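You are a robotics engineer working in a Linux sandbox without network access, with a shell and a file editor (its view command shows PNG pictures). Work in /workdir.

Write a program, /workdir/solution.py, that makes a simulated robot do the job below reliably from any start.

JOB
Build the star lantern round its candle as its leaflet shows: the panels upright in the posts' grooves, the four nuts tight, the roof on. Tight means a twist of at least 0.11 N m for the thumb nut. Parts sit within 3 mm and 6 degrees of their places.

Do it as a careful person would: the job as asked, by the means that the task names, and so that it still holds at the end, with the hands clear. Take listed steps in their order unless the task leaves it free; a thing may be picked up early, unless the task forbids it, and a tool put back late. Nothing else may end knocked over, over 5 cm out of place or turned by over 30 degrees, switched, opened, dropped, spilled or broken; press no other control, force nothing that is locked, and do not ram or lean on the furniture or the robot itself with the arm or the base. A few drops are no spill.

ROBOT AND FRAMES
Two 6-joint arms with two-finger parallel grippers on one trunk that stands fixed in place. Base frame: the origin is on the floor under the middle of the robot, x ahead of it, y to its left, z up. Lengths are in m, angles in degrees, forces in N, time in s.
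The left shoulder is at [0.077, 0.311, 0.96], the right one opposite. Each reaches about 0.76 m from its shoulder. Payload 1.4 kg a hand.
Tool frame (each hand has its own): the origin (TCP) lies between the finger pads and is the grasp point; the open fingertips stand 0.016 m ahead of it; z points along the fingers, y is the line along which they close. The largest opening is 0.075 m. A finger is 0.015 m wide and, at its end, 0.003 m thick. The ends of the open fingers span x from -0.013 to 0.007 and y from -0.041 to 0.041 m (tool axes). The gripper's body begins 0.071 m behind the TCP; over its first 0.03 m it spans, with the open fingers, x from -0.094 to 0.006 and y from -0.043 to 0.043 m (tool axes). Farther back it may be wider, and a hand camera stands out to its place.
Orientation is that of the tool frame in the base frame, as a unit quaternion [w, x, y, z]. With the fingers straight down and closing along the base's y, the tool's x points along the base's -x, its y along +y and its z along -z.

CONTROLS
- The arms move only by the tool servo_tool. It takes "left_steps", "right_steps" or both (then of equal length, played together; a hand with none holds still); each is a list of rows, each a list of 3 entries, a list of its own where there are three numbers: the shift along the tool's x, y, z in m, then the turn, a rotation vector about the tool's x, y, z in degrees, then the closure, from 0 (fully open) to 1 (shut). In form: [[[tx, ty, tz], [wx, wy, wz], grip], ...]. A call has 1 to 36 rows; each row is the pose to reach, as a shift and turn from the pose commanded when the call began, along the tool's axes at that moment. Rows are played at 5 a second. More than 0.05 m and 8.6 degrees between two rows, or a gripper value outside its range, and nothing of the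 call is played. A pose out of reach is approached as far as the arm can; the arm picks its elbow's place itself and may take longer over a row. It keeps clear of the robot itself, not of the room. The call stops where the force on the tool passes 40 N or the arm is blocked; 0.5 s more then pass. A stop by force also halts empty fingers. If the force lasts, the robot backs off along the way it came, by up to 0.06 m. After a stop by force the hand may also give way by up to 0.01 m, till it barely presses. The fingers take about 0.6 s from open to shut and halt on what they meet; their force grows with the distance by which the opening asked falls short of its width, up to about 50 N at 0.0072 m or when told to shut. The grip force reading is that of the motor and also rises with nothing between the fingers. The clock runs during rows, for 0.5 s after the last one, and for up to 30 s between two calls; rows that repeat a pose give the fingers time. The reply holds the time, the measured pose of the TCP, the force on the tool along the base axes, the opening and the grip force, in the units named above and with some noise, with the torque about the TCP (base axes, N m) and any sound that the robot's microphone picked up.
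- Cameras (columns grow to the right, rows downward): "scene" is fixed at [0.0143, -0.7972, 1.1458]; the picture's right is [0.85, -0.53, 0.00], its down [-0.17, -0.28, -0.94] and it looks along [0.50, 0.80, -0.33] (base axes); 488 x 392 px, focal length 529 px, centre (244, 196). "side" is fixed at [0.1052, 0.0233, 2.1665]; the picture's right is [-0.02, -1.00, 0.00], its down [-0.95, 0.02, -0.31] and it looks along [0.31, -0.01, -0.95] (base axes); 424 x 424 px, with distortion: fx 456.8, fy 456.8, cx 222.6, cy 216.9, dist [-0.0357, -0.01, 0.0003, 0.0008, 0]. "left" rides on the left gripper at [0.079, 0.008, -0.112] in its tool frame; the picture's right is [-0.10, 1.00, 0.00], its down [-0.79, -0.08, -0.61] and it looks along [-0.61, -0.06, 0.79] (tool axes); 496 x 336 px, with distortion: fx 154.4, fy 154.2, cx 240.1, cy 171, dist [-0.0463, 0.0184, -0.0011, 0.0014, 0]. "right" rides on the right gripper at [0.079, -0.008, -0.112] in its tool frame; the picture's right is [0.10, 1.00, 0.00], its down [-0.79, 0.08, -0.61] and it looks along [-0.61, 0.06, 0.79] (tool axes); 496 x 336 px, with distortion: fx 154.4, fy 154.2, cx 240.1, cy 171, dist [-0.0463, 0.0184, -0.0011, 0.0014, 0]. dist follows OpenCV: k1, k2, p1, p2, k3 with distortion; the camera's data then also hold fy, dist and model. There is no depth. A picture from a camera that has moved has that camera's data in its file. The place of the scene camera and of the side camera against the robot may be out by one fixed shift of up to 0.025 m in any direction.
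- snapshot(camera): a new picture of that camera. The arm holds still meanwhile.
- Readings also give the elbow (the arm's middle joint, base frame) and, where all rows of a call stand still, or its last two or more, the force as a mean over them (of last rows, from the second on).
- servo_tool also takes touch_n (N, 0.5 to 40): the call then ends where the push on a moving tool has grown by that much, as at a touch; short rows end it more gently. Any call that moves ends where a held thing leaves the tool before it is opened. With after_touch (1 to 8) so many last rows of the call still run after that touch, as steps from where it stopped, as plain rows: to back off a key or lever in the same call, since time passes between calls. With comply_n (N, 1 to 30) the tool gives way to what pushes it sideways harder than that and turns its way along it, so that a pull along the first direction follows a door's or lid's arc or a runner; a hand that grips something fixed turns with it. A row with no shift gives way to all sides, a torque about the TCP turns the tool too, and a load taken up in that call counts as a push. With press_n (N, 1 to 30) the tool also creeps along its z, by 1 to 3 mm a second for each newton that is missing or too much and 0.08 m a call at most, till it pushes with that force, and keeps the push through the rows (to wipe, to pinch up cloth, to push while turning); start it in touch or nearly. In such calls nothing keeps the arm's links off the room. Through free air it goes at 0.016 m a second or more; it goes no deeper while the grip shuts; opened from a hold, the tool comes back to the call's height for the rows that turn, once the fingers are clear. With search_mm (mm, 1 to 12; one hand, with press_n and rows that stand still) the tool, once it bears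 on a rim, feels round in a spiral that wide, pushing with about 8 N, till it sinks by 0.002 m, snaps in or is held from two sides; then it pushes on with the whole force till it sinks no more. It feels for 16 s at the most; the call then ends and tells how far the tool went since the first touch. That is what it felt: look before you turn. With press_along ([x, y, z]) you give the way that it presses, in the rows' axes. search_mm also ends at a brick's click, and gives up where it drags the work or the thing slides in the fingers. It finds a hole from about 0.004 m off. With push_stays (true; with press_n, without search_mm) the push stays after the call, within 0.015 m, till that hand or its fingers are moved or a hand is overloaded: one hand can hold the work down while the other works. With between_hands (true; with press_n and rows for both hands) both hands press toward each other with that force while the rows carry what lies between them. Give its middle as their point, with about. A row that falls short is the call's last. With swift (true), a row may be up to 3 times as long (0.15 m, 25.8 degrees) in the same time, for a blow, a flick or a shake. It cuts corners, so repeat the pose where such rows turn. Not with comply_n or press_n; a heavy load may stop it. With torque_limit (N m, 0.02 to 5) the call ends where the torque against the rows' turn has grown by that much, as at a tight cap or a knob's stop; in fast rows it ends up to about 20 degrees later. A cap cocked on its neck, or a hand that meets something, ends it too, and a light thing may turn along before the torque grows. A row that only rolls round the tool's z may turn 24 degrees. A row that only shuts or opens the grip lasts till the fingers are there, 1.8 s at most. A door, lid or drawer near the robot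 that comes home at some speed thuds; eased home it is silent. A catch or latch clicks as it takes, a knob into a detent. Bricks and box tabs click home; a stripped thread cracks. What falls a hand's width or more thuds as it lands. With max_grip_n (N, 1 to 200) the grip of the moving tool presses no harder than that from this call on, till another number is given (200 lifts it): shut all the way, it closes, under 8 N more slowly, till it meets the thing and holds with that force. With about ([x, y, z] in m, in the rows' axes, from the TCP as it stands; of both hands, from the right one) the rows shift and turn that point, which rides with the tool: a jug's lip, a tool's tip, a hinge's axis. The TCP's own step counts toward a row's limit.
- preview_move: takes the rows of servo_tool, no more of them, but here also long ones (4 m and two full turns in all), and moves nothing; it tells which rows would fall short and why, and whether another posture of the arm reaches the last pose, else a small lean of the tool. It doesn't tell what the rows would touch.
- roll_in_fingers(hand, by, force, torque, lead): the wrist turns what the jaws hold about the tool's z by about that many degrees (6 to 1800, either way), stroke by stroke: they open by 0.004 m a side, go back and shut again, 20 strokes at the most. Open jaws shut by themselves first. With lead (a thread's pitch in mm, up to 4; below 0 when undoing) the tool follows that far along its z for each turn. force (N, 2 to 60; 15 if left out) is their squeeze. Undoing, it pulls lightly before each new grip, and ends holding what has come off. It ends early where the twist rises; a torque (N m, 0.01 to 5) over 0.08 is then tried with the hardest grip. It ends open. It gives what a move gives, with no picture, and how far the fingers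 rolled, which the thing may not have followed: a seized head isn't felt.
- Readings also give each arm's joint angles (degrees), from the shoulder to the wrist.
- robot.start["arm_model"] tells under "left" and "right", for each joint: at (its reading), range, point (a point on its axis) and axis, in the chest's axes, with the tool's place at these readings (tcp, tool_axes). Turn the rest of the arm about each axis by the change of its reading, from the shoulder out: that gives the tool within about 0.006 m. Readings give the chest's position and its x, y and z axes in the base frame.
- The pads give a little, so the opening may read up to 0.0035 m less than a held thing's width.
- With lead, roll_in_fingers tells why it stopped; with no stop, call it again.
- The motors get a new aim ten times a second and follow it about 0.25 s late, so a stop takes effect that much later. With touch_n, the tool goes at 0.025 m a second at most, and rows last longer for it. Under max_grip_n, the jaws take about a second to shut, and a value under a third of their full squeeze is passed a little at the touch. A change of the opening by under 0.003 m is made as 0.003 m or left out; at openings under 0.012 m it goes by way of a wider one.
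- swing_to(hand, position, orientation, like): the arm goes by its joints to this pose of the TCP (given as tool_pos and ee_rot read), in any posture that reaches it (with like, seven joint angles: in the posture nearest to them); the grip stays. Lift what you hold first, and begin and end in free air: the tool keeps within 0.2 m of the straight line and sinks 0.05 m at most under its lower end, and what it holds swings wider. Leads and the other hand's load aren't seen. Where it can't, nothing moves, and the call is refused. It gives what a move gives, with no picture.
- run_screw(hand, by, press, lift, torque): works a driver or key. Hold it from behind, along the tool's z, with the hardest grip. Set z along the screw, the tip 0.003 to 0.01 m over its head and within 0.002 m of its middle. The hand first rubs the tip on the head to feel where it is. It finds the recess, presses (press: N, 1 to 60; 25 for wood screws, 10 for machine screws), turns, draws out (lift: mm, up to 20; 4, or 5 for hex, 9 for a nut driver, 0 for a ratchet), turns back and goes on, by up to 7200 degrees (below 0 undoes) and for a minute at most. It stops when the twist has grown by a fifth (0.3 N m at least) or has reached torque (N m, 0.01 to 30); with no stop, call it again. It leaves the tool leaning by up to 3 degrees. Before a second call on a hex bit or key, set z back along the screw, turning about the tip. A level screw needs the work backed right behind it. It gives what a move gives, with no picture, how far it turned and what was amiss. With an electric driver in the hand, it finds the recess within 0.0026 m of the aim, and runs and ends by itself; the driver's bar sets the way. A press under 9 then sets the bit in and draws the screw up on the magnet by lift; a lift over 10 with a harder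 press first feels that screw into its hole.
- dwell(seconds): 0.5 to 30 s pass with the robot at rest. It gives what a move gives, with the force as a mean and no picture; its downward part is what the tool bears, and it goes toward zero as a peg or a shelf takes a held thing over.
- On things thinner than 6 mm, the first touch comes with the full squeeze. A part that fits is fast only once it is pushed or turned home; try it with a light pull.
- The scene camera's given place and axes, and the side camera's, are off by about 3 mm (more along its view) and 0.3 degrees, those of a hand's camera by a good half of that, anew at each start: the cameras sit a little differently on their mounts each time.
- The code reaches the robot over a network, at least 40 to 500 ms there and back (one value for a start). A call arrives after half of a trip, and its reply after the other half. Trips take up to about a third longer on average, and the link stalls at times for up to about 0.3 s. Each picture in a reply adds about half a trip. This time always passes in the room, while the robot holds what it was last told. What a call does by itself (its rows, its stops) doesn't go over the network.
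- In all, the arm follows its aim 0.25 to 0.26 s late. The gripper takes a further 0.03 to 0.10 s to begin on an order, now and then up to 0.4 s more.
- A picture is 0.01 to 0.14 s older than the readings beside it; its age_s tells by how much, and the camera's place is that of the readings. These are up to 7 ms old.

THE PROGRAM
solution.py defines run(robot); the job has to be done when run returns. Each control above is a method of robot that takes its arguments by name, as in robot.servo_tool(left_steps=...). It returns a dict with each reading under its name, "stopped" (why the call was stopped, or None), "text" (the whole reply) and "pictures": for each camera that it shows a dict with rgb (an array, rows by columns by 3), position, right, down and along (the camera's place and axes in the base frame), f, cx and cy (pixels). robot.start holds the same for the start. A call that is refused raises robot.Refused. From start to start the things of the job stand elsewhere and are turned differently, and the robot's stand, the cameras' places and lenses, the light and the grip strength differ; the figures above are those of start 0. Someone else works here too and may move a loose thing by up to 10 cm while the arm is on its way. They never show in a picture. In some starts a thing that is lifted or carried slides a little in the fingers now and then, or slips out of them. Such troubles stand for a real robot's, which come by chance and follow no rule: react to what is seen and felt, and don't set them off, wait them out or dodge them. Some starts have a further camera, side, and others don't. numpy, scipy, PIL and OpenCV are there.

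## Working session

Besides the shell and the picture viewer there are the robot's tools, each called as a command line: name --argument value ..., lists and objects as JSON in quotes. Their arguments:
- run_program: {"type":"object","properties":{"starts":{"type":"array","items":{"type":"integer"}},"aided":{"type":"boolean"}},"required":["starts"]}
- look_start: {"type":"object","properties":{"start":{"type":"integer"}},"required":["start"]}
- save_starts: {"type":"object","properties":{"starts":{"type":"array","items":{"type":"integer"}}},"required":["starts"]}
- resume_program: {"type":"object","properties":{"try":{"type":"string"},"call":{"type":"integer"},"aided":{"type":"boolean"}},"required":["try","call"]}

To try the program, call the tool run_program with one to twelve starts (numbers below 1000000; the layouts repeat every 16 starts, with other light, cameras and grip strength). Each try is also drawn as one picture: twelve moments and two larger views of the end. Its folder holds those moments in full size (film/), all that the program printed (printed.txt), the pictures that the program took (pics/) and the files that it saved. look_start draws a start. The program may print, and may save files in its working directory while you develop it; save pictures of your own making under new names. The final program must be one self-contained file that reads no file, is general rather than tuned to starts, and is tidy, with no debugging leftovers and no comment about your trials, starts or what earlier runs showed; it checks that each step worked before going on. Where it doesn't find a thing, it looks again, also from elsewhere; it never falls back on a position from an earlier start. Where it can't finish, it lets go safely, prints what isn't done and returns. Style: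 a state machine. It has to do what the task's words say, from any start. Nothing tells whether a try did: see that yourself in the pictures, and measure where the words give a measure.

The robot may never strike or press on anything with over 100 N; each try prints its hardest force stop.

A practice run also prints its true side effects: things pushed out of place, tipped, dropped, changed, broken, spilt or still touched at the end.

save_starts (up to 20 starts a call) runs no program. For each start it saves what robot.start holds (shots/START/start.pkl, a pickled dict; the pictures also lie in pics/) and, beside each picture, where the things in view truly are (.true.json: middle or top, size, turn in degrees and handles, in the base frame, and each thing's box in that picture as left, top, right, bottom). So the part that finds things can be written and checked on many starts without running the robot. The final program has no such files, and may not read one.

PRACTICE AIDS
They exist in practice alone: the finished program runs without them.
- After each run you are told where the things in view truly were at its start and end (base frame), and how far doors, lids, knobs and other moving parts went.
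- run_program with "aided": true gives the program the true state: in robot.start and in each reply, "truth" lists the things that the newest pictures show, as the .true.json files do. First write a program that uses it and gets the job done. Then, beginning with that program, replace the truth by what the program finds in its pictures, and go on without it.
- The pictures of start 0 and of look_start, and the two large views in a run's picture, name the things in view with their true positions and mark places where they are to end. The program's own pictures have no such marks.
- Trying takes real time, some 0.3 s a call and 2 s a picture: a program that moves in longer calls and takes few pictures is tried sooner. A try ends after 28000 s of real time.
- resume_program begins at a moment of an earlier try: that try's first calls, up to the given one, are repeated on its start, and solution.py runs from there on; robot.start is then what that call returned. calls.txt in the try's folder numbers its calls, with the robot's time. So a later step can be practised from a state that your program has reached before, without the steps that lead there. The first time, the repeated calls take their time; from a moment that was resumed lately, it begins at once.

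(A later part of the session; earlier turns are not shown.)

```bash
cd /workdir && cat src/f_find.py src/g_space.py src/i_rig.py
```

```text
# ---------------------------------------------------------------- finding things

CELL = 4 * MM


def grid(low, high):
    return np.stack(np.meshgrid(*(np.arange(a, b, CELL) for a, b in zip(low, high)), [0.0], indexing="ij"), -1)[:, :, 0]


def tone_map(views, masks, points, tone):
    """The chance of a tone at a grid of points, as a mean over the views that see each; and their weight."""
    total, weights = 0, 1e-3
    for view, mask in zip(views, masks):
        uv, good = view.project(points)
        weight = good * pixels(mask, uv) * np.minimum(0.25 / np.linalg.norm(points - view.eye, axis=2), 1) ** 2
        total, weights = total + weight * view.chance(tone, uv), weights + weight
    return (total / weights).astype(np.float32), weights


def find_mat(views):
    """A first, rough pose of the mat: the place where a rectangle of its size covers the most teal."""
    low, high, best = (-0.1, -0.9), (1.1, 0.9), (0, None)
    masks = [view.open_part(view.screens, MAT_Z) * (1 - view.chances[GREY] / np.float32(255)) for view in views]
    for yaw in np.arange(-20, 21, 2.5) * DEG:
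        T = pose((0, 0, MAT_Z), rot_z(yaw))
        teal, weights = tone_map(views, masks, apply(T, grid(low, high)), TEAL)
        vote = ((teal - 0.3) * (weights > 0.01)).astype(np.float32)
        score = cv2.boxFilter(vote, -1, tuple(int(2 * half * MM / CELL) | 1 for half in MAT_HALF[::-1]))
        cell = np.unravel_index(score.argmax(), score.shape)
        if score.max() > max(best[0], 0.1):
            best = score.max(), T @ pose([*(low + CELL * np.array(cell)), 0])
    return best[1]


def rest_table():
    """Per kind the ways it can rest: its turn, the period of its yaw, and the yaw steps worth trying."""
    up, side, over = np.eye(3), rot_x(np.pi / 2), rot_x(np.pi)
    table = {"base": [(up, 90, 9)], "frame": [(up, 90, 9)],
             "panel": [(up, 180, 18), (side, 360, 24)],
             "roof": [(up, 90, 6), (rot_x(124.7 * DEG), 360, 18)],
             "post": [(up, 360, 24), (side, 360, 24), (side @ rot_z(np.pi / 2), 360, 24),
                      (side @ rot_z(np.pi), 360, 24)],
             "candle": [(up, 0, 1), (side, 360, 18)],
             "cup": [(up, 0, 1), (over, 0, 1), (side, 360, 12)],
             "nut": [(up, 0, 1), (side, 360, 12), (over, 0, 1)]}
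    return {kind: [(R, [rot_z(period * DEG * k / steps) @ R for k in range(steps)]) for R, period, steps in rests]
            for kind, rests in table.items()}


RESTS = rest_table()
MAIN_TONE = {"base": BROWN, "frame": BROWN, "panel": BLUE, "roof": RED, "post": WOOD, "candle": WAX,
             "cup": BRASS, "nut": BRASS}
STANDING = {"panel": [(np.array(slot) * MM, rot_z(np.pi / 2)) for slot in RACK_SLOTS],
            "frame": [(np.array(FRAME_STAND) * MM, np.eye(3))]}
FLAT, LOOSE, ANYHOW = spread(3, 8, 0.05, 0.05), spread(3, 8, 0.3, 4), spread(3, 8, 3, 8)


def probes(shape, tone, R):
    """Points within and just beside a shape that is turned by R, from the ground under its middle."""
    skin = shape.skin[shape.skin[:, 6] == tone, :3]
    inside = (skin[::len(skin) // 40] - shape.centre) @ R.T * 0.85
    ring = inside + 9 * MM * np.c_[np.resize(circle(1, n=7), (len(inside), 2)), np.zeros(len(inside))]
    ring = np.vstack([ring, inside + (unit(inside * [1, 1, 0]) * 0.15 * shape.radius + 0.8 * (ring - inside))])
    ring = ring[~shape.blocks(shape.centre + 10 * R[2], ring @ R + shape.centre - 0.1 * R[2], 3 * MM)]
    foot = UP * ((shape.tips - shape.centre) @ R[2]).min()
    return inside - foot, ring - foot


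class Finder:
    """Looks for parts in a set of views. All its poses are in the mat's frame."""

    def __init__(self, world, views):
        self.world, self.views, self.mat = world, views, world.mat.T

    def nearest(self, point, count):
        point = apply(self.mat, point)
        seeing = [view for view in self.views if view.project(point)[1]
                  and in_sight(view.eye, point[None], view.screens)[0]]
        return sorted(seeing, key=lambda view: norm(view.eye - point))[:count]

    def guesses(self, kind, low, high):
        """Places where a part's tone fills its shape and no more, best first, with the turns that may fit."""
        for place, R in STANDING.get(kind, ()):
            if (low < place).all() and (place < high).all():
                yield place, [R]
        shape, tone = SHAPES[kind], MAIN_TONE[kind]
        levels = np.arange(-4, 2 * shape.radius / MM, 7) * MM
        masks = [self.mask(view, tone) for view in self.views]
        floor = grid(low, high)
        if kind not in ("base", "frame"):
            floor[..., 2] = self.world.ground(floor)
        pad, (nx, ny) = int(shape.radius / CELL) + 5, floor.shape[:2]
        volume = np.array([np.pad(tone_map(self.views, masks, apply(self.mat, floor + UP * level), tone)[0], pad)
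                           for level in levels])
        turns, scores = [], []
        for rest, yaws in RESTS[kind]:
            inside, beside = probes(shape, tone, rest)
            for R in yaws:
                means = []
                for points in (inside, beside):
                    cells = np.round((points @ (R @ rest.T).T)[:, :2] / CELL).astype(int) + pad
                    layers = np.abs(points[:, 2:] - levels).argmin(1)
                    means.append(sum(volume[k, i:i + nx, j:j + ny] for (i, j), k in zip(cells, layers)) / len(points))
                turns.append(R)
                scores.append(cv2.dilate(means[0] - 0.7 * means[1], None))
        best = cv2.GaussianBlur(np.max(scores, axis=0), (0, 0), 1)
        for _ in range(6):
            i, j = np.unravel_index(best.argmax(), best.shape)
            if best[i, j] < 0.2:
                return
            here = np.array([score[i, j] for score in scores])
            yield low + CELL * np.array([i, j]), [R for R, score in zip(turns, here) if score > 0.85 * here.max() - 0.04]
            cv2.circle(best, (int(j), int(i)), max(int(0.4 * shape.radius / CELL), 4), 0, -1)

    def mask(self, view, tone):
        """Where a view may show something new. Wood can be told only against the mat."""
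        known = [(thing.shape, thing.T, 1.5 * MM) for thing in self.world.parts()
                 if tone == BROWN or MAIN_TONE[thing.kind] != BROWN]
        mask = view.open_part(view.screens + known, self.mat[2, 3])
        if tone == WOOD:
            mask *= 1 - view.open_part([(SHAPES["mat"], self.mat, -2 * MM)], self.mat[2, 3] - 0.01)
        return mask

    def refine(self, shape, T, deviations, views, reaches):
        return inv(self.mat) @ refine(views, shape, self.mat @ T, self.world.screens(), deviations, reaches)

    def merit(self, shape, T, views):
        """The merits of a pose; one that is not upright has to show more."""
        total, *shares = merit(views, shape, self.mat @ T, self.world.screens())
        return total - (0.08 * abs(total) + 2) * (int(T[2, 2] < 0.99) + int(T[2, 2] < -0.5)), *shares

    def settle(self, kind, middle, turns):
        """The best pose of a part near a point: its merits, the pose, and how free it is to shift and lean."""
        shape, dropped = SHAPES[kind], self.world.dropped
        views = self.nearest(np.r_[middle, 0.01 + self.world.ground(np.r_[middle, 0][None])], 6)
        flat, tried, found = LOOSE if kind == "panel" else FLAT, [], []
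        for R in turns:
            T = self.refine(shape, dropped(kind, R, middle), FLAT, views[:3], (8, 3.5))
            T = dropped(kind, T[:3, :3], apply(T, shape.centre))
            tried.append((self.merit(shape, T, views[:3])[0], T))
        for _, T in sorted(tried, key=lambda entry: -entry[0])[:4]:
            T = self.refine(shape, T, flat, views, (3, 2, 1.5))
            found.append((self.merit(shape, T, views), T, flat))
        (best, rim, _), T, _ = max(found, key=lambda entry: entry[0][0])
        middle, ring = apply(T, shape.centre), np.c_[circle(1), np.zeros(16)]
        under = self.world.ground(middle + 1.2 * shape.radius * ring)
        starts = [T] if rim < 0.45 else []
        if np.ptp(under) > 0 and kind != "base" and (rim < 0.45 or kind not in ("panel", "frame")):
            slope = unit(np.cross(UP, (under.mean() - under) @ ring))
            starts = [T] + [dropped(kind, rot_exp(slope * lean * DEG) @ R, middle)
                            for lean in (14, 30) for R in (T[:3, :3], rot_z(yaw_of(T)))]
        for start in starts:
            T = self.refine(shape, start, ANYHOW, views, (5, 3, 2, 1.5, 1.5))
            total, *shares = self.merit(shape, T, views)
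            found.append(((total - 0.06 * abs(best) - 2, *shares), T, ANYHOW))
        return max(found, key=lambda entry: entry[0][0])

    def find(self, things, low, high, needed):
        """Puts missing things of one kind where the views show them, within a window on the table."""
        world, kind, shape, things = self.world, things[0].kind, things[0].shape, list(things)
        for middle, turns in self.guesses(kind, np.array(low), np.array(high)):
            if any(norm(apply(inv(self.mat), other.middle)[:2] - middle) < 0.013 for other in world.parts()):
                continue
            (_, edges, tones), T, doubt = self.settle(kind, middle, turns)
            free = all(gap_between(shape, self.mat @ T, other.shape, other.T, 0) > -3 * MM for other in world.parts())
            if edges > 0.15 and edges + tones > needed and free:
                world.put(things.pop(0), self.mat @ T, doubt / 2)
            if not things:
                return


# ---------------------------------------------------------------- free space

class Trouble(Exception):
    """A step that did not go as planned."""


class Space:
    """What one arm has to keep clear of, as the world stands."""

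    def __init__(self, world, arm, skip=(), alone=False, more=()):
        self.arm, mat = arm, world.mat.T
        self.load = [(thing.shape, inv(arm.tool()) @ thing.T) for thing in world.parts() if thing.rides(arm)]
        self.solids = [(thing.shape, thing.T, 0) for thing in world.parts()
                       if not thing.rides(arm) and thing not in skip]
        self.solids += [(shape, mat, 0) for shape in (world.mat.shape, STANDS, TABLE_TOP, *world.veils)]
        self.solids += [(*body, 0) for body in more]
        self.solids += [(ROOM, mat, 0.012), (PLATFORM, np.eye(4), 0.02)]
        if not alone:
            self.solids += [(shape, T, 0.02) for shape, T in world.other(arm).bodies()]
        self.backs = np.array([inv(T) for _, T, _ in self.solids])
        self.boxes = np.array([[shape.low - grow, shape.high + grow] for shape, _, grow in self.solids])

    def gaps(self, bodies, enough):
        """The clearances, where less than enough, between posed shapes and the solids."""
        found = []
        for body, B in bodies:
            centres = self.backs[:, :3] @ B @ np.r_[body.centre, 1]
            apart = np.linalg.norm(centres - np.clip(centres, self.boxes[:, 0], self.boxes[:, 1]), axis=1)
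            for k in np.nonzero(apart < body.radius + enough)[0]:
                shape, T, grow = self.solids[k]
                found.append(gap_between(shape, T, body, B, enough + grow) - grow)
        return np.array(found + [enough])

    def gap(self, q, enough):
        """The clearance of the arm, with what it holds, at the readings q."""
        bodies = self.arm.bodies(q)
        return self.gaps(bodies + [(shape, bodies[0][1] @ T) for shape, T in self.load], enough).min()

    def exits(self, q):
        """Postures that lead away from the table: none, straight up, straight back, or by the shoulder."""
        T = self.arm.tool(q)
        moves = self.arm.solve(np.array([shifted(T, d) for d in (0.04 * UP, -0.05 * T[:3, 2], 0.09 * UP)]))
        lifts = [np.clip(q + high * np.array([0, -1, 0, 0.4, 0, 0]) * DEG, *LIMITS.T) for high in (7, 14, 24)]
        return [q] + sorted((p for p in [*moves, *lifts] if not np.isnan(p[0])), key=lambda p: swept(p, q))

    def free(self, a, b, first, last):
        """Whether the way from a to b keeps a clearance that starts at first and ends at last."""
        length = swept(a, b)
        u = np.linspace(0, 1, int(length / 0.012) + 2)
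        grown = 0.15 * np.maximum(length * u - 0.02, 0)
        needs = np.minimum(np.minimum(first + grown, last + grown[::-1]), MARGIN)
        return all(self.gap(a + u[k] * (b - a), MARGIN) >= needs[k] for k in np.argsort(np.arange(len(u)) * 0.618 % 1))

    def route(self, start, end):
        """The corners of a free way between two postures, or None."""
        sides = []
        for q in (start, end):
            gap = self.gap(q, MARGIN) - 1.5 * MM
            exits = [(p, self.gap(p, MARGIN) - 1.5 * MM) for p in self.exits(q)]
            sides.append([(k, p, own) for k, (p, own) in enumerate(exits) if self.free(q, p, gap, own)])
        pairs = sorted(itertools.product(*sides), key=lambda pair: pair[0][0] + pair[1][0])
        for (i, a, first), (j, b, last) in pairs:
            if self.free(a, b, first, last):
                return [a] * (i > 0) + [b] * (j > 0) + [end]
        for (i, a, first), (j, b, last) in pairs:
            one, two = (np.r_[q[0], PARKED[1:4], q[4:]] for q in (a, b))
            if all(self.free(*leg) for leg in ((a, one, first, MARGIN), (two, b, MARGIN, last), (one, two, MARGIN, MARGIN))):
                return [a] * (i > 0) + [one, two] + [b] * (j > 0) + [end]
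        return None


MARGIN = 0.018
PARKED = np.array([0, -10, 95, 70, 0, 0]) * DEG


def swept(a, b):
    """About how far the hand's parts go between two postures."""
    return norm((b - a) * [0.45, 0.45, 0.4, 0.28, 0.2, 0.11])


def strain(q):
    """A cost for postures near a joint's limit, or far from plain."""
    room = np.minimum(q - LIMITS[:, 0], LIMITS[:, 1] - q) / DEG
    return (np.maximum(1 - room / [10, 10, 22, 10, 25, 12], 0) ** 2).sum(-1) * 3 + (q[..., 4] / 0.8) ** 2


def viewpoints(world, arm, points, before=(), busy=(), distance=0.17):
    """Postures that show the points from near by, and from another side than before; best first.

    The posed shapes in busy are where the other arm is going to be.
    """
    middle, space = np.mean(points, axis=0), Space(world, arm)
    heading = np.arctan2(*(middle - arm.shoulder[:3, 3])[1::-1])
    turns = np.array([rot_z(heading) @ rot_y(np.pi - tilt * DEG) @ rot_x(side * DEG) @ rot_z(roll * DEG)
                      for tilt in (0, 18, 36, 54, 72) for side in (-25, 0, 25) for roll in (-90, -45, 0, 45, 90)])
    sights = unit([(-0.3, 0, 1), (-0.55, -0.6, 1), (-0.55, 0.6, 1), (-0.2, -0.35, 1), (-0.2, 0.35, 1),
                   (0.1, -0.7, 1), (0.1, 0.7, 1), (0.15, 0, 1)])
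    ranges = distance * np.array([1, 1.15, 1.35, 1.6, 1.9, 2.3])
    R, sight, far = (np.array(column) for column in zip(*itertools.product(turns, sights, ranges)))
    rays, poses = np.einsum("nij,nj->ni", R, sight), np.tile(np.eye(4), (len(R), 1, 1))
    poses[:, :3, :3], poses[:, :3, 3] = R, middle - rays * far[:, None] - R @ arm.eye()[:3, 3]
    qs, poses = np.vstack([arm.solve(poses), arm.q]), np.vstack([poses, [arm.tool()]])
    eyes = poses @ arm.eye()
    seen = np.einsum("npi,nij->npj", points - eyes[:, None, :3, 3], eyes[:, :3, :3])
    framed = (np.abs(seen[..., :2]) < seen[..., 2:] * [1.4, 0.98]).all((1, 2))
    rays = middle - eyes[:, :3, 3]
    costs = 3 * np.linalg.norm(rays, axis=1) / distance + 3 * (unit(rays)[:, 2] + 0.65) ** 2
    costs += strain(qs) + 0.35 * np.linalg.norm(qs - arm.q, axis=1) + np.where(framed, 0, np.nan)
    costs[-1] -= 0.7
    for eye in before:
        costs += 4 * (unit(rays) @ unit(middle - eye)) ** 4
    order = np.argsort(costs)[:np.isfinite(costs).sum()]
    hand = np.vstack([arm.bodies()[0][0].tips[::7], CAMERA.tips[::3]])
    hands = np.einsum("nij,pj->npi", poses[order, :3, :3], hand) + poses[order, None, :3, 3]
    free = np.ones(len(order), bool)
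    for shape, T, grow in space.solids + [(*body, 0.013) for body in busy]:
        local = apply(inv(T), hands)
        near = free[:, None] & ((local > shape.low - grow - 0.022) & (local < shape.high + grow + 0.022)).all(2)
        near[near] = shape.distance(local[near]) < grow + 0.022
        free &= ~near.any(1)
    screens = [(shape, T, grow) for shape, T, grow in world.screens()
               if shape.distance(apply(inv(T), points)).min() > 2 * MM + grow]
    screens += [(shape, T, 3 * MM) for shape, T in (busy[:4] or world.other(arm).bodies())]
    for k in order[free][:500]:
        bodies = arm.bodies(qs[k])
        if (in_sight(eyes[k, :3, 3], points, screens + [(*bodies[0], 2 * MM)]).mean() > 0.6
                and space.gap(qs[k], 0.025) > 0.02
                and all(gap_between(*body, *other, 0.035) >= 0.035 for body in bodies for other in busy)):
            yield qs[k]


# ---------------------------------------------------------------- moving and looking

# A fading shake of the joints frees them of their friction, so that they come to rest on their aim.
SHAKE = np.array([0.5, 0.6, -0.6, 0.5, 0.3, 0.45]) * DEG
FADE = np.r_[np.linspace(1.4, 0.3, 14), 0]
FULL, GENTLE, UPRIGHT, STILL = np.array([[1] * 6, [0.55, 0.8, 0.8, 0.8, 0.7, 0.8], [0, 0.8, 0.8, 0.8, 0, 0], [0] * 6])
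LASTING = np.array([0, 1, 1, 1, 1, 1])


class Stopped(Trouble):
    """The robot ended a motion before its last row."""


class Rig:
    """The robot's controls, in terms of true poses. It keeps the world up to date."""

    def __init__(self, robot, world):
        self.robot, self.world = robot, world

    def note(self, reply):
        for arm in self.world.arms:
            arm.read(reply)
        return reply

    def play(self, arm, qs, **options):
        """Commands the postures one by one, allowing for the droop under a load."""
        for first in range(0, len(qs), 36):
            aims = [link_frames(arm.shoulder, q + arm.droop)[-1] for q in qs[first:first + 36]]
            steps = [inv(arm.aim) @ T for T in aims]
            rows = [[D[:3, 3].tolist(), (rot_log(D[:3, :3]) / DEG).tolist(), arm.closure] for D in steps]
            reply = self.note(self.robot.servo_tool(**{arm.name + "_steps": rows}, **options))
            arm.aim = aims[-1]
            if reply["stopped"] or any("reach" in key for key in reply):
                arm.aim, arm.adrift = read_pose(reply, arm.name), True
                raise Stopped(reply["stopped"] or f"the {arm.name} arm fell short")
            if arm.width and not arm.holds:
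                raise Trouble(f"the {arm.name} hand is empty")

    def steady(self, arm):
        """After a stop, the pose that the arm is told to keep is not known exactly. This sets it anew."""
        if arm.adrift:
            x, y, z, w = Rotation.from_matrix(arm.aim[:3, :3]).as_quat()
            with contextlib.suppress(self.robot.Refused):
                reply = self.robot.swing_to(hand=arm.name, position=arm.aim[:3, 3].tolist(),
                                            orientation=[w, x, y, z], like=list(arm.joints))
                arm.adrift = bool(self.note(reply)["stopped"])

    @staticmethod
    def commanded(arm):
        return joint_angles(arm.shoulder, arm.aim) - arm.droop

    def aimed(self, arm):
        """The true pose that the tool is told to take."""
        return arm.tool(self.commanded(arm) + arm.errors[PLAY] * LASTING)

    @staticmethod
    def posture(arm, T):
        q = joint_angles(nudged(arm.shoulder, arm.errors[SHOULDER]), T, arm.errors[LINKS])
        if np.isnan(q).any():
            raise Trouble("out of reach")
        return q - arm.bends(q) - arm.errors[PLAY] * LASTING

    @staticmethod
    def glide(arm, a, b):
        """Postures from one to another that start and end softly."""
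        poses = [link_frames(arm.shoulder, q)[-1] for q in np.linspace(a, b, 9)]
        steps = np.array([offset(A, B) for A, B in zip(poses, poses[1:])])
        longest = max(np.linalg.norm(steps[:, :3], axis=1).max() / 0.045, np.linalg.norm(steps[:, 3:], axis=1).max() / 0.14)
        u = np.linspace(0, 1, int(12 * longest * (1.3 if arm.width else 1)) + 3)[1:, None]
        return list(a + u * u * (3 - 2 * u) * (b - a))

    def travel(self, arm, q):
        """Takes a free way to a posture, and tells whether there was one."""
        self.steady(arm)
        if swept(q, self.commanded(arm)) < MM:
            return True
        way = Space(self.world, arm).route(arm.q, q)
        if way is not None:
            self.world.moved(arm)
            self.play(arm, [row for a, b in zip([self.commanded(arm)] + way, way) for row in self.glide(arm, a, b) + [b]])
        return way is not None

    def line(self, arm, T, shake=STILL, step=5 * MM, fade=True, **options):
        """Goes straight to a pose, shaking the joints by the given shares on the way and at its end."""
        now = self.aimed(arm)
        d = offset(now, T)
        count = int(max(norm(d[:3]), 0.1 * norm(d[3:])) / step) + 1
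        qs = [self.posture(arm, nudged(now, d * k / count)) for k in range(1, count + 1)]
        sizes = np.r_[np.ones(max(count - 4, 0)), FADE] if fade and shake.any() else np.r_[np.ones(count), 0]
        qs += qs[-1:] * (len(sizes) - count)
        self.world.moved(arm, np.exp(-swept(qs[-1], arm.q) / 0.15) * np.r_[0.95 * (shake is UPRIGHT), [0.97] * 5])
        self.play(arm, qs + np.outer(sizes * (-1) ** np.arange(len(sizes)), shake * SHAKE), **options)

    def stir(self, arm, T, radius, rows=26):
        """Comes down to a pose in small circles and twists, so that a part finds its way into an opening."""
        now, k = self.aimed(arm), np.arange(1, rows + 1)[:, None]
        size = np.minimum(np.minimum(k / 3, (rows - k) / 6), 1)
        circles = size * radius * np.c_[np.cos(k * 0.9), np.sin(k * 0.9), np.zeros((rows, 3)), 22 * np.sin(k * 0.62)]
        way = np.minimum(k / (rows - 6), 1) * offset(now, T)
        qs = [self.posture(arm, nudged(now, d)) for d in way + circles]
        self.world.moved(arm, 0.97 * LASTING)
        self.play(arm, qs + 0.8 * size * (-1) ** k * GENTLE * SHAKE)

    def turn(self, arm, path, start, end, step, **options):
        """Follows a path of poses, given by an angle, with a soft start and end."""
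        u = np.linspace(0, 1, int(1.5 * abs(end - start) / step) + 3)[1:]
        qs = [self.posture(arm, path(angle)) for angle in start + u * u * (3 - 2 * u) * (end - start)]
        sizes = np.r_[np.ones(len(qs) - 1), 0.7, 0.45, 0.25, 0]
        self.world.moved(arm)
        self.play(arm, qs + qs[-1:] * 3 + np.outer(sizes * (-1) ** np.arange(len(sizes)), GENTLE * SHAKE),
                  swift=True, **options)

    def weigh(self, arm, trust):
        """Takes a share of what the joints fall short after a shake in free air as their droop."""
        droop = arm.droop + trust * (self.commanded(arm) - arm.q) * [0, 1, 1, 1, 1, 0]
        arm.droop = np.clip(droop, -1.3 * DEG, 1.3 * DEG)

    def fingers(self, arm, opening):
        arm.closure, arm.width = 1 - opening / 0.075, 0.0
        self.play(arm, [self.commanded(arm)])

    def grip(self, arm, force):
        arm.closure, arm.width = 1.0, 0.0
        self.play(arm, [self.commanded(arm)] * 2, max_grip_n=force)
        arm.width = max(arm.opening, 0.1 * MM)

    def snap(self, arm):
        return self.world.view(self.robot.snapshot(camera=arm.name)["pictures"][arm.name], arm)

    def look(self, *arms):
        views = [self.snap(arm) for arm in arms]
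        self.world.observe(views)
        return views
```

```bash
cd /workdir && cat src/h_plan.py; cat exp/dev.py exp/tap.py exp/pk.py exp/r1.py mk.sh
```

```text
# ---------------------------------------------------------------- grasps and places

def hold(point, turns, width, ahead, cost=0, slants=(0,), tilts=range(-180, 180, 6)):
    """Ways to pinch a point of a part, in mm and degrees.

    The closing line turns about the part's axis, the fingers tilt about that line and may meet
    the part at a slant. The point lies so far ahead of the TCP.
    """
    rows = []
    for turn, tilt, slant in itertools.product(turns, tilts, slants):
        held = pose(np.array(point) * MM, rot_z(turn * DEG) @ rot_y((180 - tilt) * DEG))
        back = pose((MM, 0, -ahead * MM))
        rows.append((held @ pose(R=rot_x(slant * DEG)) @ back, held @ back, width * MM,
                     cost + min((tilt / 30) ** 2, 3) + (slant / 5) ** 2, ahead * MM, tilt))
    return rows


class Grasps:
    """All ways to hold one kind of part: the tool's poses in the part's frame, the widths and the costs."""

    def __init__(self, *holds):
        self.taken, self.held, self.width, self.cost, self.ahead, self.tilt = map(np.array, zip(*sum(holds, [])))


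ROUND, SQUARE = range(0, 360, 10), range(0, 360, 90)
GRASPS = {
    "base": Grasps(*(hold((x, y, 99), range(0, 360, 20), 4, 3, tilts=range(-60, 61, 10)) for x, y in rect(ROD, ROD))),
    "cup": Grasps(hold((0, 0, 13), ROUND, 39.6, 11), hold((0, 0, 8), ROUND, 39.6, 11, 1)),
    "candle": Grasps(hold((0, 0, 32), ROUND, 34, 7), hold((0, 0, 22), ROUND, 34, 7, 1)),
    "post": Grasps(hold((0, 0, 73), SQUARE, 19.8, 5), hold((0, 0, 73), SQUARE, 19.8, 10, 1),
                   hold((0, 0, 73), SQUARE, 19.8, 13, 2)),
    "panel": Grasps(hold((0, 0, 72), (0, 180), 4, 8, slants=range(-6, 7, 3)), hold((0, 0, 73), (90, 270), 72, 12, 3),
                    hold((0, 0, 70), (90, 270), 72, 19, 8, tilts=(-54, -45, -36, 36, 45, 54))),
    "frame": Grasps(*(hold(rot_z(turn * DEG) @ [x, 42.15, 4], (turn, turn + 180), 35.7, 8, abs(x) / 8)
                      for turn in SQUARE for x in (-10, 0, 10))),
    "nut": Grasps(hold((0, 0, 7), ROUND, 16.6, 11), hold((0, 0, 8), ROUND, 16.6, 13, 1)),
    "roof": Grasps(hold((0, 0, 38), ROUND, 16, 11))}

# Per kind: its foot over the base's foot when seated, how far it slides in, and the height it comes down from.
FRAME_FLOOR = SOCKET_FLOOR + POST_HEIGHT
SEATING = {kind: np.array(heights) * MM for kind, heights in {
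    "cup": (RECESS_FLOOR, PLATE - RECESS_FLOOR, 108), "candle": (RECESS_FLOOR + CUP_FLOOR, 16 - CUP_FLOOR, 106),
    "post": (SOCKET_FLOOR, ROD_TOP - SOCKET_FLOOR, 110), "panel": (PLATE, FRAME_FLOOR - PLATE, 108),
    "frame": (FRAME_FLOOR, ROD_TOP - FRAME_FLOOR, 27), "nut": (ROD_TOP - 2, 2, 12),
    "roof": (FRAME_FLOOR + FRAME_HEIGHT - 7, 7, 30)}.items()}
BACK, SPARES = 0.045, (6 * MM, 3.5 * MM)


class Goal:
    """A pose for a part: on the mat, or in one of the base's numbered seats."""

    def __init__(self, carrier, local, cost=0.0, seat=None):
        self.carrier, self.local, self.cost, self.seat = carrier, local, cost, seat

    @property
    def T(self):
        return self.carrier.T @ self.local


class Grooves(Goal):
    """A panel's seat, which lies as the two posts stand."""

    def __init__(self, base, one, other, turn):
        super().__init__(base, pose(-UP * (FRAME_FLOOR - PLATE) * MM, rot_z(turn * DEG)), seat=one.seat)
        self.one, self.other = one, other

    @property
    def T(self):
        a, b = apply(self.one.T, np.array([7, 0, POST_HEIGHT]) * MM), apply(self.other.T, np.array([0, 7, POST_HEIGHT]) * MM)
        across = unit(np.cross(UP, b - a))
        return pose((a + b) / 2, np.c_[np.cross(across, UP), across, UP]) @ self.local


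def seats(world, kind):
    """The free seats for a kind, each with every turn that fits."""
    taken = [thing.seat for thing in world.parts(kind)]
    at, count, turns = {"post": ((-ROD, -ROD), 4, [0]), "nut": ((-ROD, -ROD), 4, ROUND),
                        "panel": ((0, -ROD), 4, (0, 180)), "frame": ((0, 0), 1, SQUARE),
                        "roof": ((0, 0), 1, SQUARE)}.get(kind, ((0, 0), 1, range(0, 360, 5)))
    foot = np.r_[np.array(at) * MM, SEATING[kind][0]]
    if kind in ("candle", "roof"):
        under = [thing for thing in world.parts("cup" if kind == "candle" else "frame") if thing.seat == 0]
        return [Goal(thing, pose(foot - UP * SEATING[thing.kind][0], rot_z(turn * DEG)), seat=0)
                for thing in under for turn in turns]
    if kind == "panel":
        posts = {post.seat: post for post in world.parts("post")}
        return [Grooves(world.base, posts[k], posts[(k + 1) % 4], turn) for k in range(4) if k not in taken for turn in turns]
    return [Goal(world.base, pose(R=rot_z(k * np.pi / 2)) @ pose(foot, rot_z(turn * DEG)), seat=k)
            for k in range(count) if k not in taken for turn in turns]


def spot_grid(step):
    x, y = np.meshgrid(*(np.arange(-half, half + 1, step) * MM for half in MAT_HALF))
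    return np.c_[x.ravel(), y.ravel(), np.zeros(x.size)]


def spans(world, spots):
    """How far points on the mat are from the left and from the right arm's upright axis."""
    return [np.linalg.norm((apply(world.mat.T, spots) - arm.shoulder[:3, 3])[:, :2], axis=1) for arm in world.arms]


def outline_on_mat(world, thing):
    return apply(inv(world.mat.T) @ thing.T, thing.shape.wire[::3])[:, :2]


def work_spot(world):
    """A better place for the base, if there is one, and the small parts that lie in the way there."""
    others = [(thing, outline_on_mat(world, thing)) for thing in world.parts() if not thing.rides(world.base)]

    def rate(spots, R):
        left, right = spans(world, spots)
        cost = ((left - 0.375) / np.where(left > 0.375, 0.028, 0.05)) ** 2 + (np.maximum(right - 0.47, 0) / 0.045) ** 2
        cost[(np.abs(spots[:, :2]) + 0.06 * np.abs(R[0]).sum() > np.array(MAT_HALF) * MM + 3 * MM).any(1)] = np.inf
        fair, blocked = np.nonzero(cost < 20)[0], []
        cost[cost >= 20] = np.inf
        for thing, points in others + [(None, STANDS.wire[::3, :2])]:
            gap = np.ones(len(spots))
            gap[fair] = np.abs((points - spots[fair, None, :2]) @ R[:2, :2]).max(2).min(1) - 0.06
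            if thing and thing.kind in ("cup", "candle", "nut", "roof"):
                cost += np.where(gap < 0.025, 2, np.maximum(1 - gap / 0.05, 0) * 2)
                blocked.append((thing, gap < 0.025))
            else:
                cost += np.where(gap < 0.015, 100, np.maximum(1 - gap / 0.07, 0) ** 2 * 8)
        k = cost.argmin()
        return Goal(world.mat, pose(spots[k], R), cost[k]), [thing for thing, near in blocked if near[k]]

    here = rate(world.base.local[None, :3, 3], world.base.local[:3, :3])[0]
    best = min((rate(spot_grid(6), rot_z(yaw * DEG)) for yaw in range(-45, 45, 15)), key=lambda entry: entry[0].cost)
    return best if best[0].cost + 2.5 < here.cost else (None, [])


def rests(world, thing, rest, site):
    """Free places on the mat, near the left arm, to put a part down at. The base is to stand at site.

    A part that lies is easiest to stand up when it lies across the arm's way.
    """
    spots, shape = spot_grid(15), thing.shape
    size = np.linalg.norm(((shape.tips - shape.centre) @ rest.T)[:, :2], axis=1).max()
    points = [outline_on_mat(world, other) for other in world.parts() if other is not thing]
    points = np.vstack(points + [STANDS.wire[:, :2], apply(site, SHAPES["base"].skin[:, :3])[:, :2]])
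    room = np.linalg.norm(points - spots[:, None, :2], axis=2).min(1) - size
    cost = (np.maximum(spans(world, spots)[0] - 0.4, 0) / 0.05) ** 2 + np.maximum(1 - room / 0.06, 0) ** 2 * 6
    cost += 3 * np.linalg.norm(spots - apply(thing.local, shape.centre), axis=1)
    cost[(room < 0.018) | (np.abs(spots[:, :2]) + size + 6 * MM > np.array(MAT_HALF) * MM).any(1)] = np.inf
    goals = []
    while len(goals) < 14 * 24 and np.isfinite(cost.min()):
        k = cost.argmin()
        T = world.dropped(thing.kind, rest, spots[k])
        outward = unit(spots[k] - apply(inv(world.mat.T), world.arms[0].shoulder[:3, 3]) * [1, 1, 0])
        for turn in range(0, 360, 15):
            local = pose(spots[k], rot_z(turn * DEG)) @ shifted(T, -spots[k])
            goals.append(Goal(world.mat, local, cost[k] + 8 * (local[:3, 2] @ outward) ** 2))
        cost[np.linalg.norm(spots - spots[k], axis=1) < 0.04] = np.inf
    return goals


class Move:
    """A plan to take a part and put it at a goal.

    The part is lifted by lift and comes down from rise. It slides into its seat from the height entry,
    and is let go at the height stop.
    """

    def __init__(self, world, arm, thing, k, goal):
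        self.world, self.arm, self.thing, self.goal = world, arm, thing, goal
        grasps = GRASPS[thing.kind]
        self.taken, self.held, self.width = grasps.taken[k], grasps.held[k], grasps.width[k]
        self.pinch = np.array([-MM, 0, grasps.ahead[k]])
        self.source = Goal(world.mat, inv(world.mat.T) @ thing.T)
        self.racked = thing.kind == "panel" and thing.T[2, 2] > 0.9
        self.lift = 0.018 if self.racked else 0.012
        on_base = apply(inv(world.base.T) @ thing.T, thing.shape.tips)
        if thing is not world.base and (np.abs(on_base[:, :2]).max(1) < 0.062).any():
            self.lift = max(self.lift, (ROD_TOP + 8) * MM - on_base[:, 2].min())
        self.entry, self.rise = (0, 0.015) if goal.seat is None else SEATING[thing.kind][1:]
        self.stop, self.opening, self.parting, self.retreat = 0.0, None, None, None
        self.begun, self.eyes, self.strokes, self.strokes_down = False, [arm], 0, 0

    def turn_back(self):
        """From now on the goal is the place that the part came from."""
        self.goal, self.parting, self.stop = self.source, self.opening, 0.0
        self.entry, self.rise = 13 * MM * self.racked, self.lift + 5 * MM
        self.retreat = -BACK * (self.goal.T @ self.held)[:3, 2]

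    def opened(self, spare):
        return float(np.clip(self.width + 2 * spare, 0.014, 0.075))

    def crowding(self, space, poses, opening, load=False):
        """A cost for the nearness of things along the tool's way; infinite where it would touch."""
        cost = 0
        for q in self.arm.solve(np.array(poses)):
            if np.isnan(q[0]):
                return np.inf
            bodies = self.arm.bodies(q, opening)
            gaps = space.gaps([(self.thing.shape, bodies[0][1] @ inv(self.held))] if load else bodies, 0.007)
            if gaps.min() < (-1 if load else 0.9) * MM:
                return np.inf
            cost += (np.maximum(1 - gaps / 0.007, 0) ** 2).sum()
        return 3 * cost / len(poses)

    def rate_taking(self, space, without):
        """Chooses the opening. The second space lacks the part itself."""
        T = self.thing.T @ self.taken
        way = [shifted(T, -T[:3, 2] * back) for back in np.linspace(0, BACK, 4)]
        cost, self.opening = min((self.crowding(space, way, self.opened(spare)) + k, self.opened(spare))
                                 for k, spare in enumerate(SPARES))
        return cost if np.isinf(cost) else cost + self.crowding(without, [shifted(T, UP * self.lift)], self.width)

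    def rate_placing(self, without):
        """Chooses where and how to let go, and how to leave."""
        kind, seated = self.thing.kind, self.goal.seat is not None
        self.parting = self.opened(3 * MM)
        if kind == "panel" and seated and self.width > 0.05:
            fingertips = apply(self.held, corners((-5 * MM, 0, 0.016), (7 * MM, 0, 0.016)))
            self.stop = (ROD_TOP + 3 - PLATE) * MM - fingertips[:, 2].min()
        T = shifted(self.goal.T @ self.held, UP * self.stop)
        way = [shifted(T, UP * high) for high in np.linspace(0, self.rise - self.stop, int(self.rise / 0.016) + 2)]
        cost = self.crowding(without, way, self.width)
        if not seated and np.isfinite(cost):
            cost += self.crowding(without, way[-1:], self.width, load=True)
        if np.isinf(cost):
            return cost
        placed = Space(self.world, self.arm, [self.thing], alone=True, more=[(self.thing.shape, self.goal.T)])
        far = 0.1 if kind in ("cup", "candle") and seated else 0.04
        ways = [-T[:3, 2] * far, UP * far]
        costs = [self.crowding(placed, [shifted(T, d * part) for part in np.linspace(0, 1, 6)], self.parting) for d in ways]
        self.retreat = ways[int(np.argmin(costs))]
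        return cost + min(costs)


TURNING_STRAIN = 1.2


def turning_cost(arm, poses):
    """For each of the tool's poses, a cost for how little of a half turn about its axis is in reach."""
    turns = np.array([pose(R=rot_z(turn * DEG)) for turn in range(20, 201, 30)])
    return len(turns) - np.cumprod(strain(arm.solve(poses[..., None, :, :] @ turns)) < TURNING_STRAIN, -1).sum(-1)


def plan_move(world, thing, goals):
    """The cheapest Move by which either arm takes a part to one of the goals, or None."""
    grasps, options = GRASPS[thing.kind], []
    ends, extras = np.array([goal.T for goal in goals]), np.array([goal.cost for goal in goals])
    sample = Move(world, None, thing, 0, goals[0])
    screwing = thing.kind == "nut" and goals[0].seat is not None

    def effort(arm, poses, high):
        raised, backed = poses.copy(), poses.copy()
        raised[..., 2, 3] += high
        backed[..., :3, 3] -= BACK * poses[..., :3, 2]
        cost = strain(arm.solve(np.array([poses, raised, backed]))).max(0)
        return np.where(poses[..., 2, 2] < -0.2, cost + 1.5 * (1 + poses[..., 2, 2]), np.nan)

    for arm in world.arms:
        first = grasps.cost + effort(arm, thing.T @ grasps.taken, sample.lift)
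        if screwing:
            first[grasps.tilt != 0] = np.nan
        for k in np.argsort(first)[:min(np.isfinite(first).sum(), 400)]:
            places = ends @ grasps.held[k]
            total = first[k] + effort(arm, places, sample.rise) + extras + (turning_cost(arm, places) if screwing else 0)
            options += [(total[j], arm, k, j) for j in np.nonzero(np.isfinite(total))[0]]
    spaces = {arm: (Space(world, arm, alone=True), Space(world, arm, [thing], alone=True)) for arm in world.arms}
    least, best, takings, placings = np.inf, None, {}, {}
    for cost, arm, k, j in sorted(options, key=lambda option: option[0]):
        if cost + 1 > least or len(takings) + len(placings) > (300 if best else 1500):
            break
        if (arm, k) not in takings:
            move = Move(world, arm, thing, k, goals[j])
            takings[arm, k] = move.rate_taking(*spaces[arm]), move.opening
        if np.isinf(takings[arm, k][0]):
            continue
        place = arm, (ends[j] @ grasps.held[k] / MM).round().astype(int).tobytes(), grasps.width[k]
        if place not in placings:
            placings[place] = Move(world, arm, thing, k, goals[j]).rate_placing(spaces[arm][1])
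        if cost + takings[arm, k][0] + placings[place] < least:
            least, best = cost + takings[arm, k][0] + placings[place], Move(world, arm, thing, k, goals[j])
            best.opening = takings[arm, k][1]
    if best:
        best.rate_placing(spaces[best.arm][1])
    return best


def plan_press(world, thing, point, depth):
    """An arm, and its tool's pose, whose shut fingers touch a point of a part and can push it down; or None."""
    options = []
    for arm, tilt, roll in itertools.product(world.arms, (0, 12, 24), range(-90, 91, 30)):
        heading = np.arctan2(*(point - arm.shoulder[:3, 3])[1::-1])
        T = tool_pose(point, heading, tilt * DEG, roll * DEG) @ pose((-MM, 0, -0.016))
        qs = arm.solve(np.array([shifted(T, UP * high) for high in (-depth, 0, 0.03)]))
        if not np.isnan(qs).any():
            options.append((strain(qs).max() + tilt / 10, arm, T, qs))
    for _, arm, T, qs in sorted(options, key=lambda option: option[0]):
        space = Space(world, arm, [thing], alone=True)
        if all(space.gaps(arm.bodies(q, 0), 3 * MM).min() > 2 * MM for q in qs):
            return arm, T
    return None


import os as _os, traceback as _tb
_sc=np.array([1e3]*3+[57.3]*3)
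_KIND={'lantern base':'base','candle cup':'cup','battery candle':'candle','grooved post':'post','star panel':'panel','top frame':'frame','lantern roof':'roof','thumb nut':'nut'}
_J=[None]
def _f(a,d=1): return '['+' '.join(f'{x:.{d}f}' for x in np.ravel(a))+']'
def _wrap(cls,name,after):
    f=getattr(cls,name)
    def g(self,*a,**k):
        r=f(self,*a,**k);after(self,r,*a,**k);return r
    setattr(cls,name,g)
_poses=open('poses.pkl','wb')
def _looked(rig,views,*arms):
    j=_J[0];t=j.thing;w=j.world;o=f'   look#{rig.robot.n} {"".join(a.name[0] for a in arms)}'
    if t is not None and t.known:
        m=j.move
        if m and m.thing is t:
            if t.carrier is m.arm: o+=' goal'+_f(offset(m.goal.T,t.T)*_sc)+' in'+_f(offset(inv(m.held),t.local)*_sc)+f' gap{m.arm.opening*1e3:.1f}'
            elif j.state=='take': o+=' grasp'+_f(offset(np.eye(4),inv(t.T@m.taken)@m.arm.tool())*_sc)
            else: o+=' goal'+_f(offset(m.goal.T,t.T)*_sc)
    print(o)
    for k,v in enumerate(views):
        _pickle.dump((rig.robot.n-len(views)+k+1,v.arm.name,v.T,[(x.kind,x.T) for x in w.things if x.known],[(a.frames(),a.opening) for a in w.arms],j.state,w.things.index(t) if t else None,[x.known for x in w.things]),_poses);_poses.flush()
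_wrap(Rig,'look',_looked)
def drive(robot,job,state,until=lambda j,s:False):
    _J[0]=job;robot.n0=getattr(job,'calls',0);t0=_time.time()
    while state and not until(job,state):
        job.state=state
        if state in('choose','take','carry','insert','release','tighten','screw'):
            job.calls=robot.n;save((job,state),f's{robot.n:04d}.pkl')
        t=job.thing;o=f'#{robot.n} t={robot.last["t"]:.0f} r={_time.time()-t0:.0f} {state} {t.kind if t else ""}'
        if state=='take':
            m=job.move;P=t.T@m.taken;Q=m.goal.T@m.held
            o+=f' {m.arm.name} seat={m.goal.seat} at{_f(t.middle*1e3,0)} tilt{np.degrees(tilt_of(t.T)):.0f} yaw{np.degrees(yaw_of(t.local)):.0f} tool {np.degrees(np.arccos(-P[2,2])):.0f}/{np.degrees(np.arccos(-Q[2,2])):.0f} slant{np.degrees(norm(offset(m.taken,m.held)[3:])):.0f} open{m.opening*1e3:.0f}'
        print(o)
        try: state=job.step(state) if hasattr(job,'step') else getattr(job,state)()
        except Exception: print(_tb.format_exc()[-900:]);break
    job.calls=robot.n;save((job,state),f's{robot.n:04d}.pkl');print('end',robot.n,state)
def begin(robot):
    robot=Tap(robot)
    if robot.start['t']<0.01: return robot,Job(robot),'survey'
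    run,call=open('/workdir/resume.txt').read().split()
    job,state=restore(f'/workdir/runs/{run}/s{int(call):04d}.pkl',robot);robot.n=int(call);open('first.txt','w').write(call)
    return robot,job,state
def _moved(rig,r,arm,T,*a,**k):
    j=_J[0]
    if j.state in('insert','screw','tighten') and j.move.thing.carrier is arm: print(f'   move#{rig.robot.n} {_f([x*1e3 if np.ndim(x)==0 else x[0] for x in a[:1]])} {_f(offset(j.move.goal.T,j.move.thing.T)[:3]*1e3)} aim{_f(offset(rig.aimed(arm),arm.tool())[:3]*1e3)} F{_f(rig.robot.last[arm.name+"_contact_force"],0)}')
_wrap(Rig,'line',_moved);_wrap(Rig,'stir',_moved)


import pickle as _pickle, builtins as _b, time as _time
class Tap:
    def __init__(s,robot):
        s._r=robot; s.start=robot.start; s.Refused=robot.Refused; s._f=open('log.pkl','wb'); s.n=0
        _pickle.dump(dict(robot.start),s._f); s.last=dict(robot.start); s.truth=robot.start.get('truth')
    def __getattr__(s,name):
        def f(**k):
            r=getattr(s._r,name)(**k); s.n+=1; s.last.update(r)
            _pickle.dump((name,k,dict(r)),s._f); s._f.flush(); return r
        return f
_out=open('out.txt','w')
def print(*a): _b.print(*a,file=_out,flush=True)
np.set_printoptions(precision=3,suppress=True,linewidth=170)


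import pickle as _pickle, io as _io
class _P(_pickle.Pickler):
    def persistent_id(s,o):
        g=globals()
        if isinstance(o,type) and g.get(o.__name__) is o and not o.__module__.startswith(('scipy','numpy')): return ('c',o.__name__)
        if isinstance(o,Shape):
            for k,v in SHAPES.items():
                if v is o: return ('s',k)
            for k,v in g.items():
                if v is o: return ('c',k)
        if type(o).__name__=='Tap': return ('r',0)
    def reducer_override(s,o):
        if type(o).__name__=='View':
            return (type(o).__new__,(type(o),),{k:v for k,v in o.__dict__.items() if k not in('image','chances','screens')}) if 0 else (_view,({k:v for k,v in o.__dict__.items() if k not in('image','chances','screens')},))
        return NotImplemented
class _view:
    def __new__(c,d):
        v=View.__new__(View);v.__dict__.update(d);v.image=v.rgb.astype(np.float32);v.chances=tone_chances(v.rgb);v.screens=[];return v
class _U(_pickle.Unpickler):
    robot=None
    def persistent_load(s,p): return {'c':lambda:globals()[p[1]],'s':lambda:SHAPES[p[1]],'r':lambda:s.robot}[p[0]]()
def save(o,f): _P(open(f,'wb'),4).dump(o)
def restore(f,robot=None):
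    u=_U(open(f,'rb'));u.robot=robot;return u.load()
def run(robot):
    robot,job,state=begin(robot);job.move.rise=.108
    drive(robot,job,state,lambda j,s:s=='screw')
#!/bin/sh
cd /workdir; cat src/[a-y]_*.py exp/pk.py exp/tap.py exp/dev.py exp/$1.py > solution.py; python -m py_compile solution.py
```

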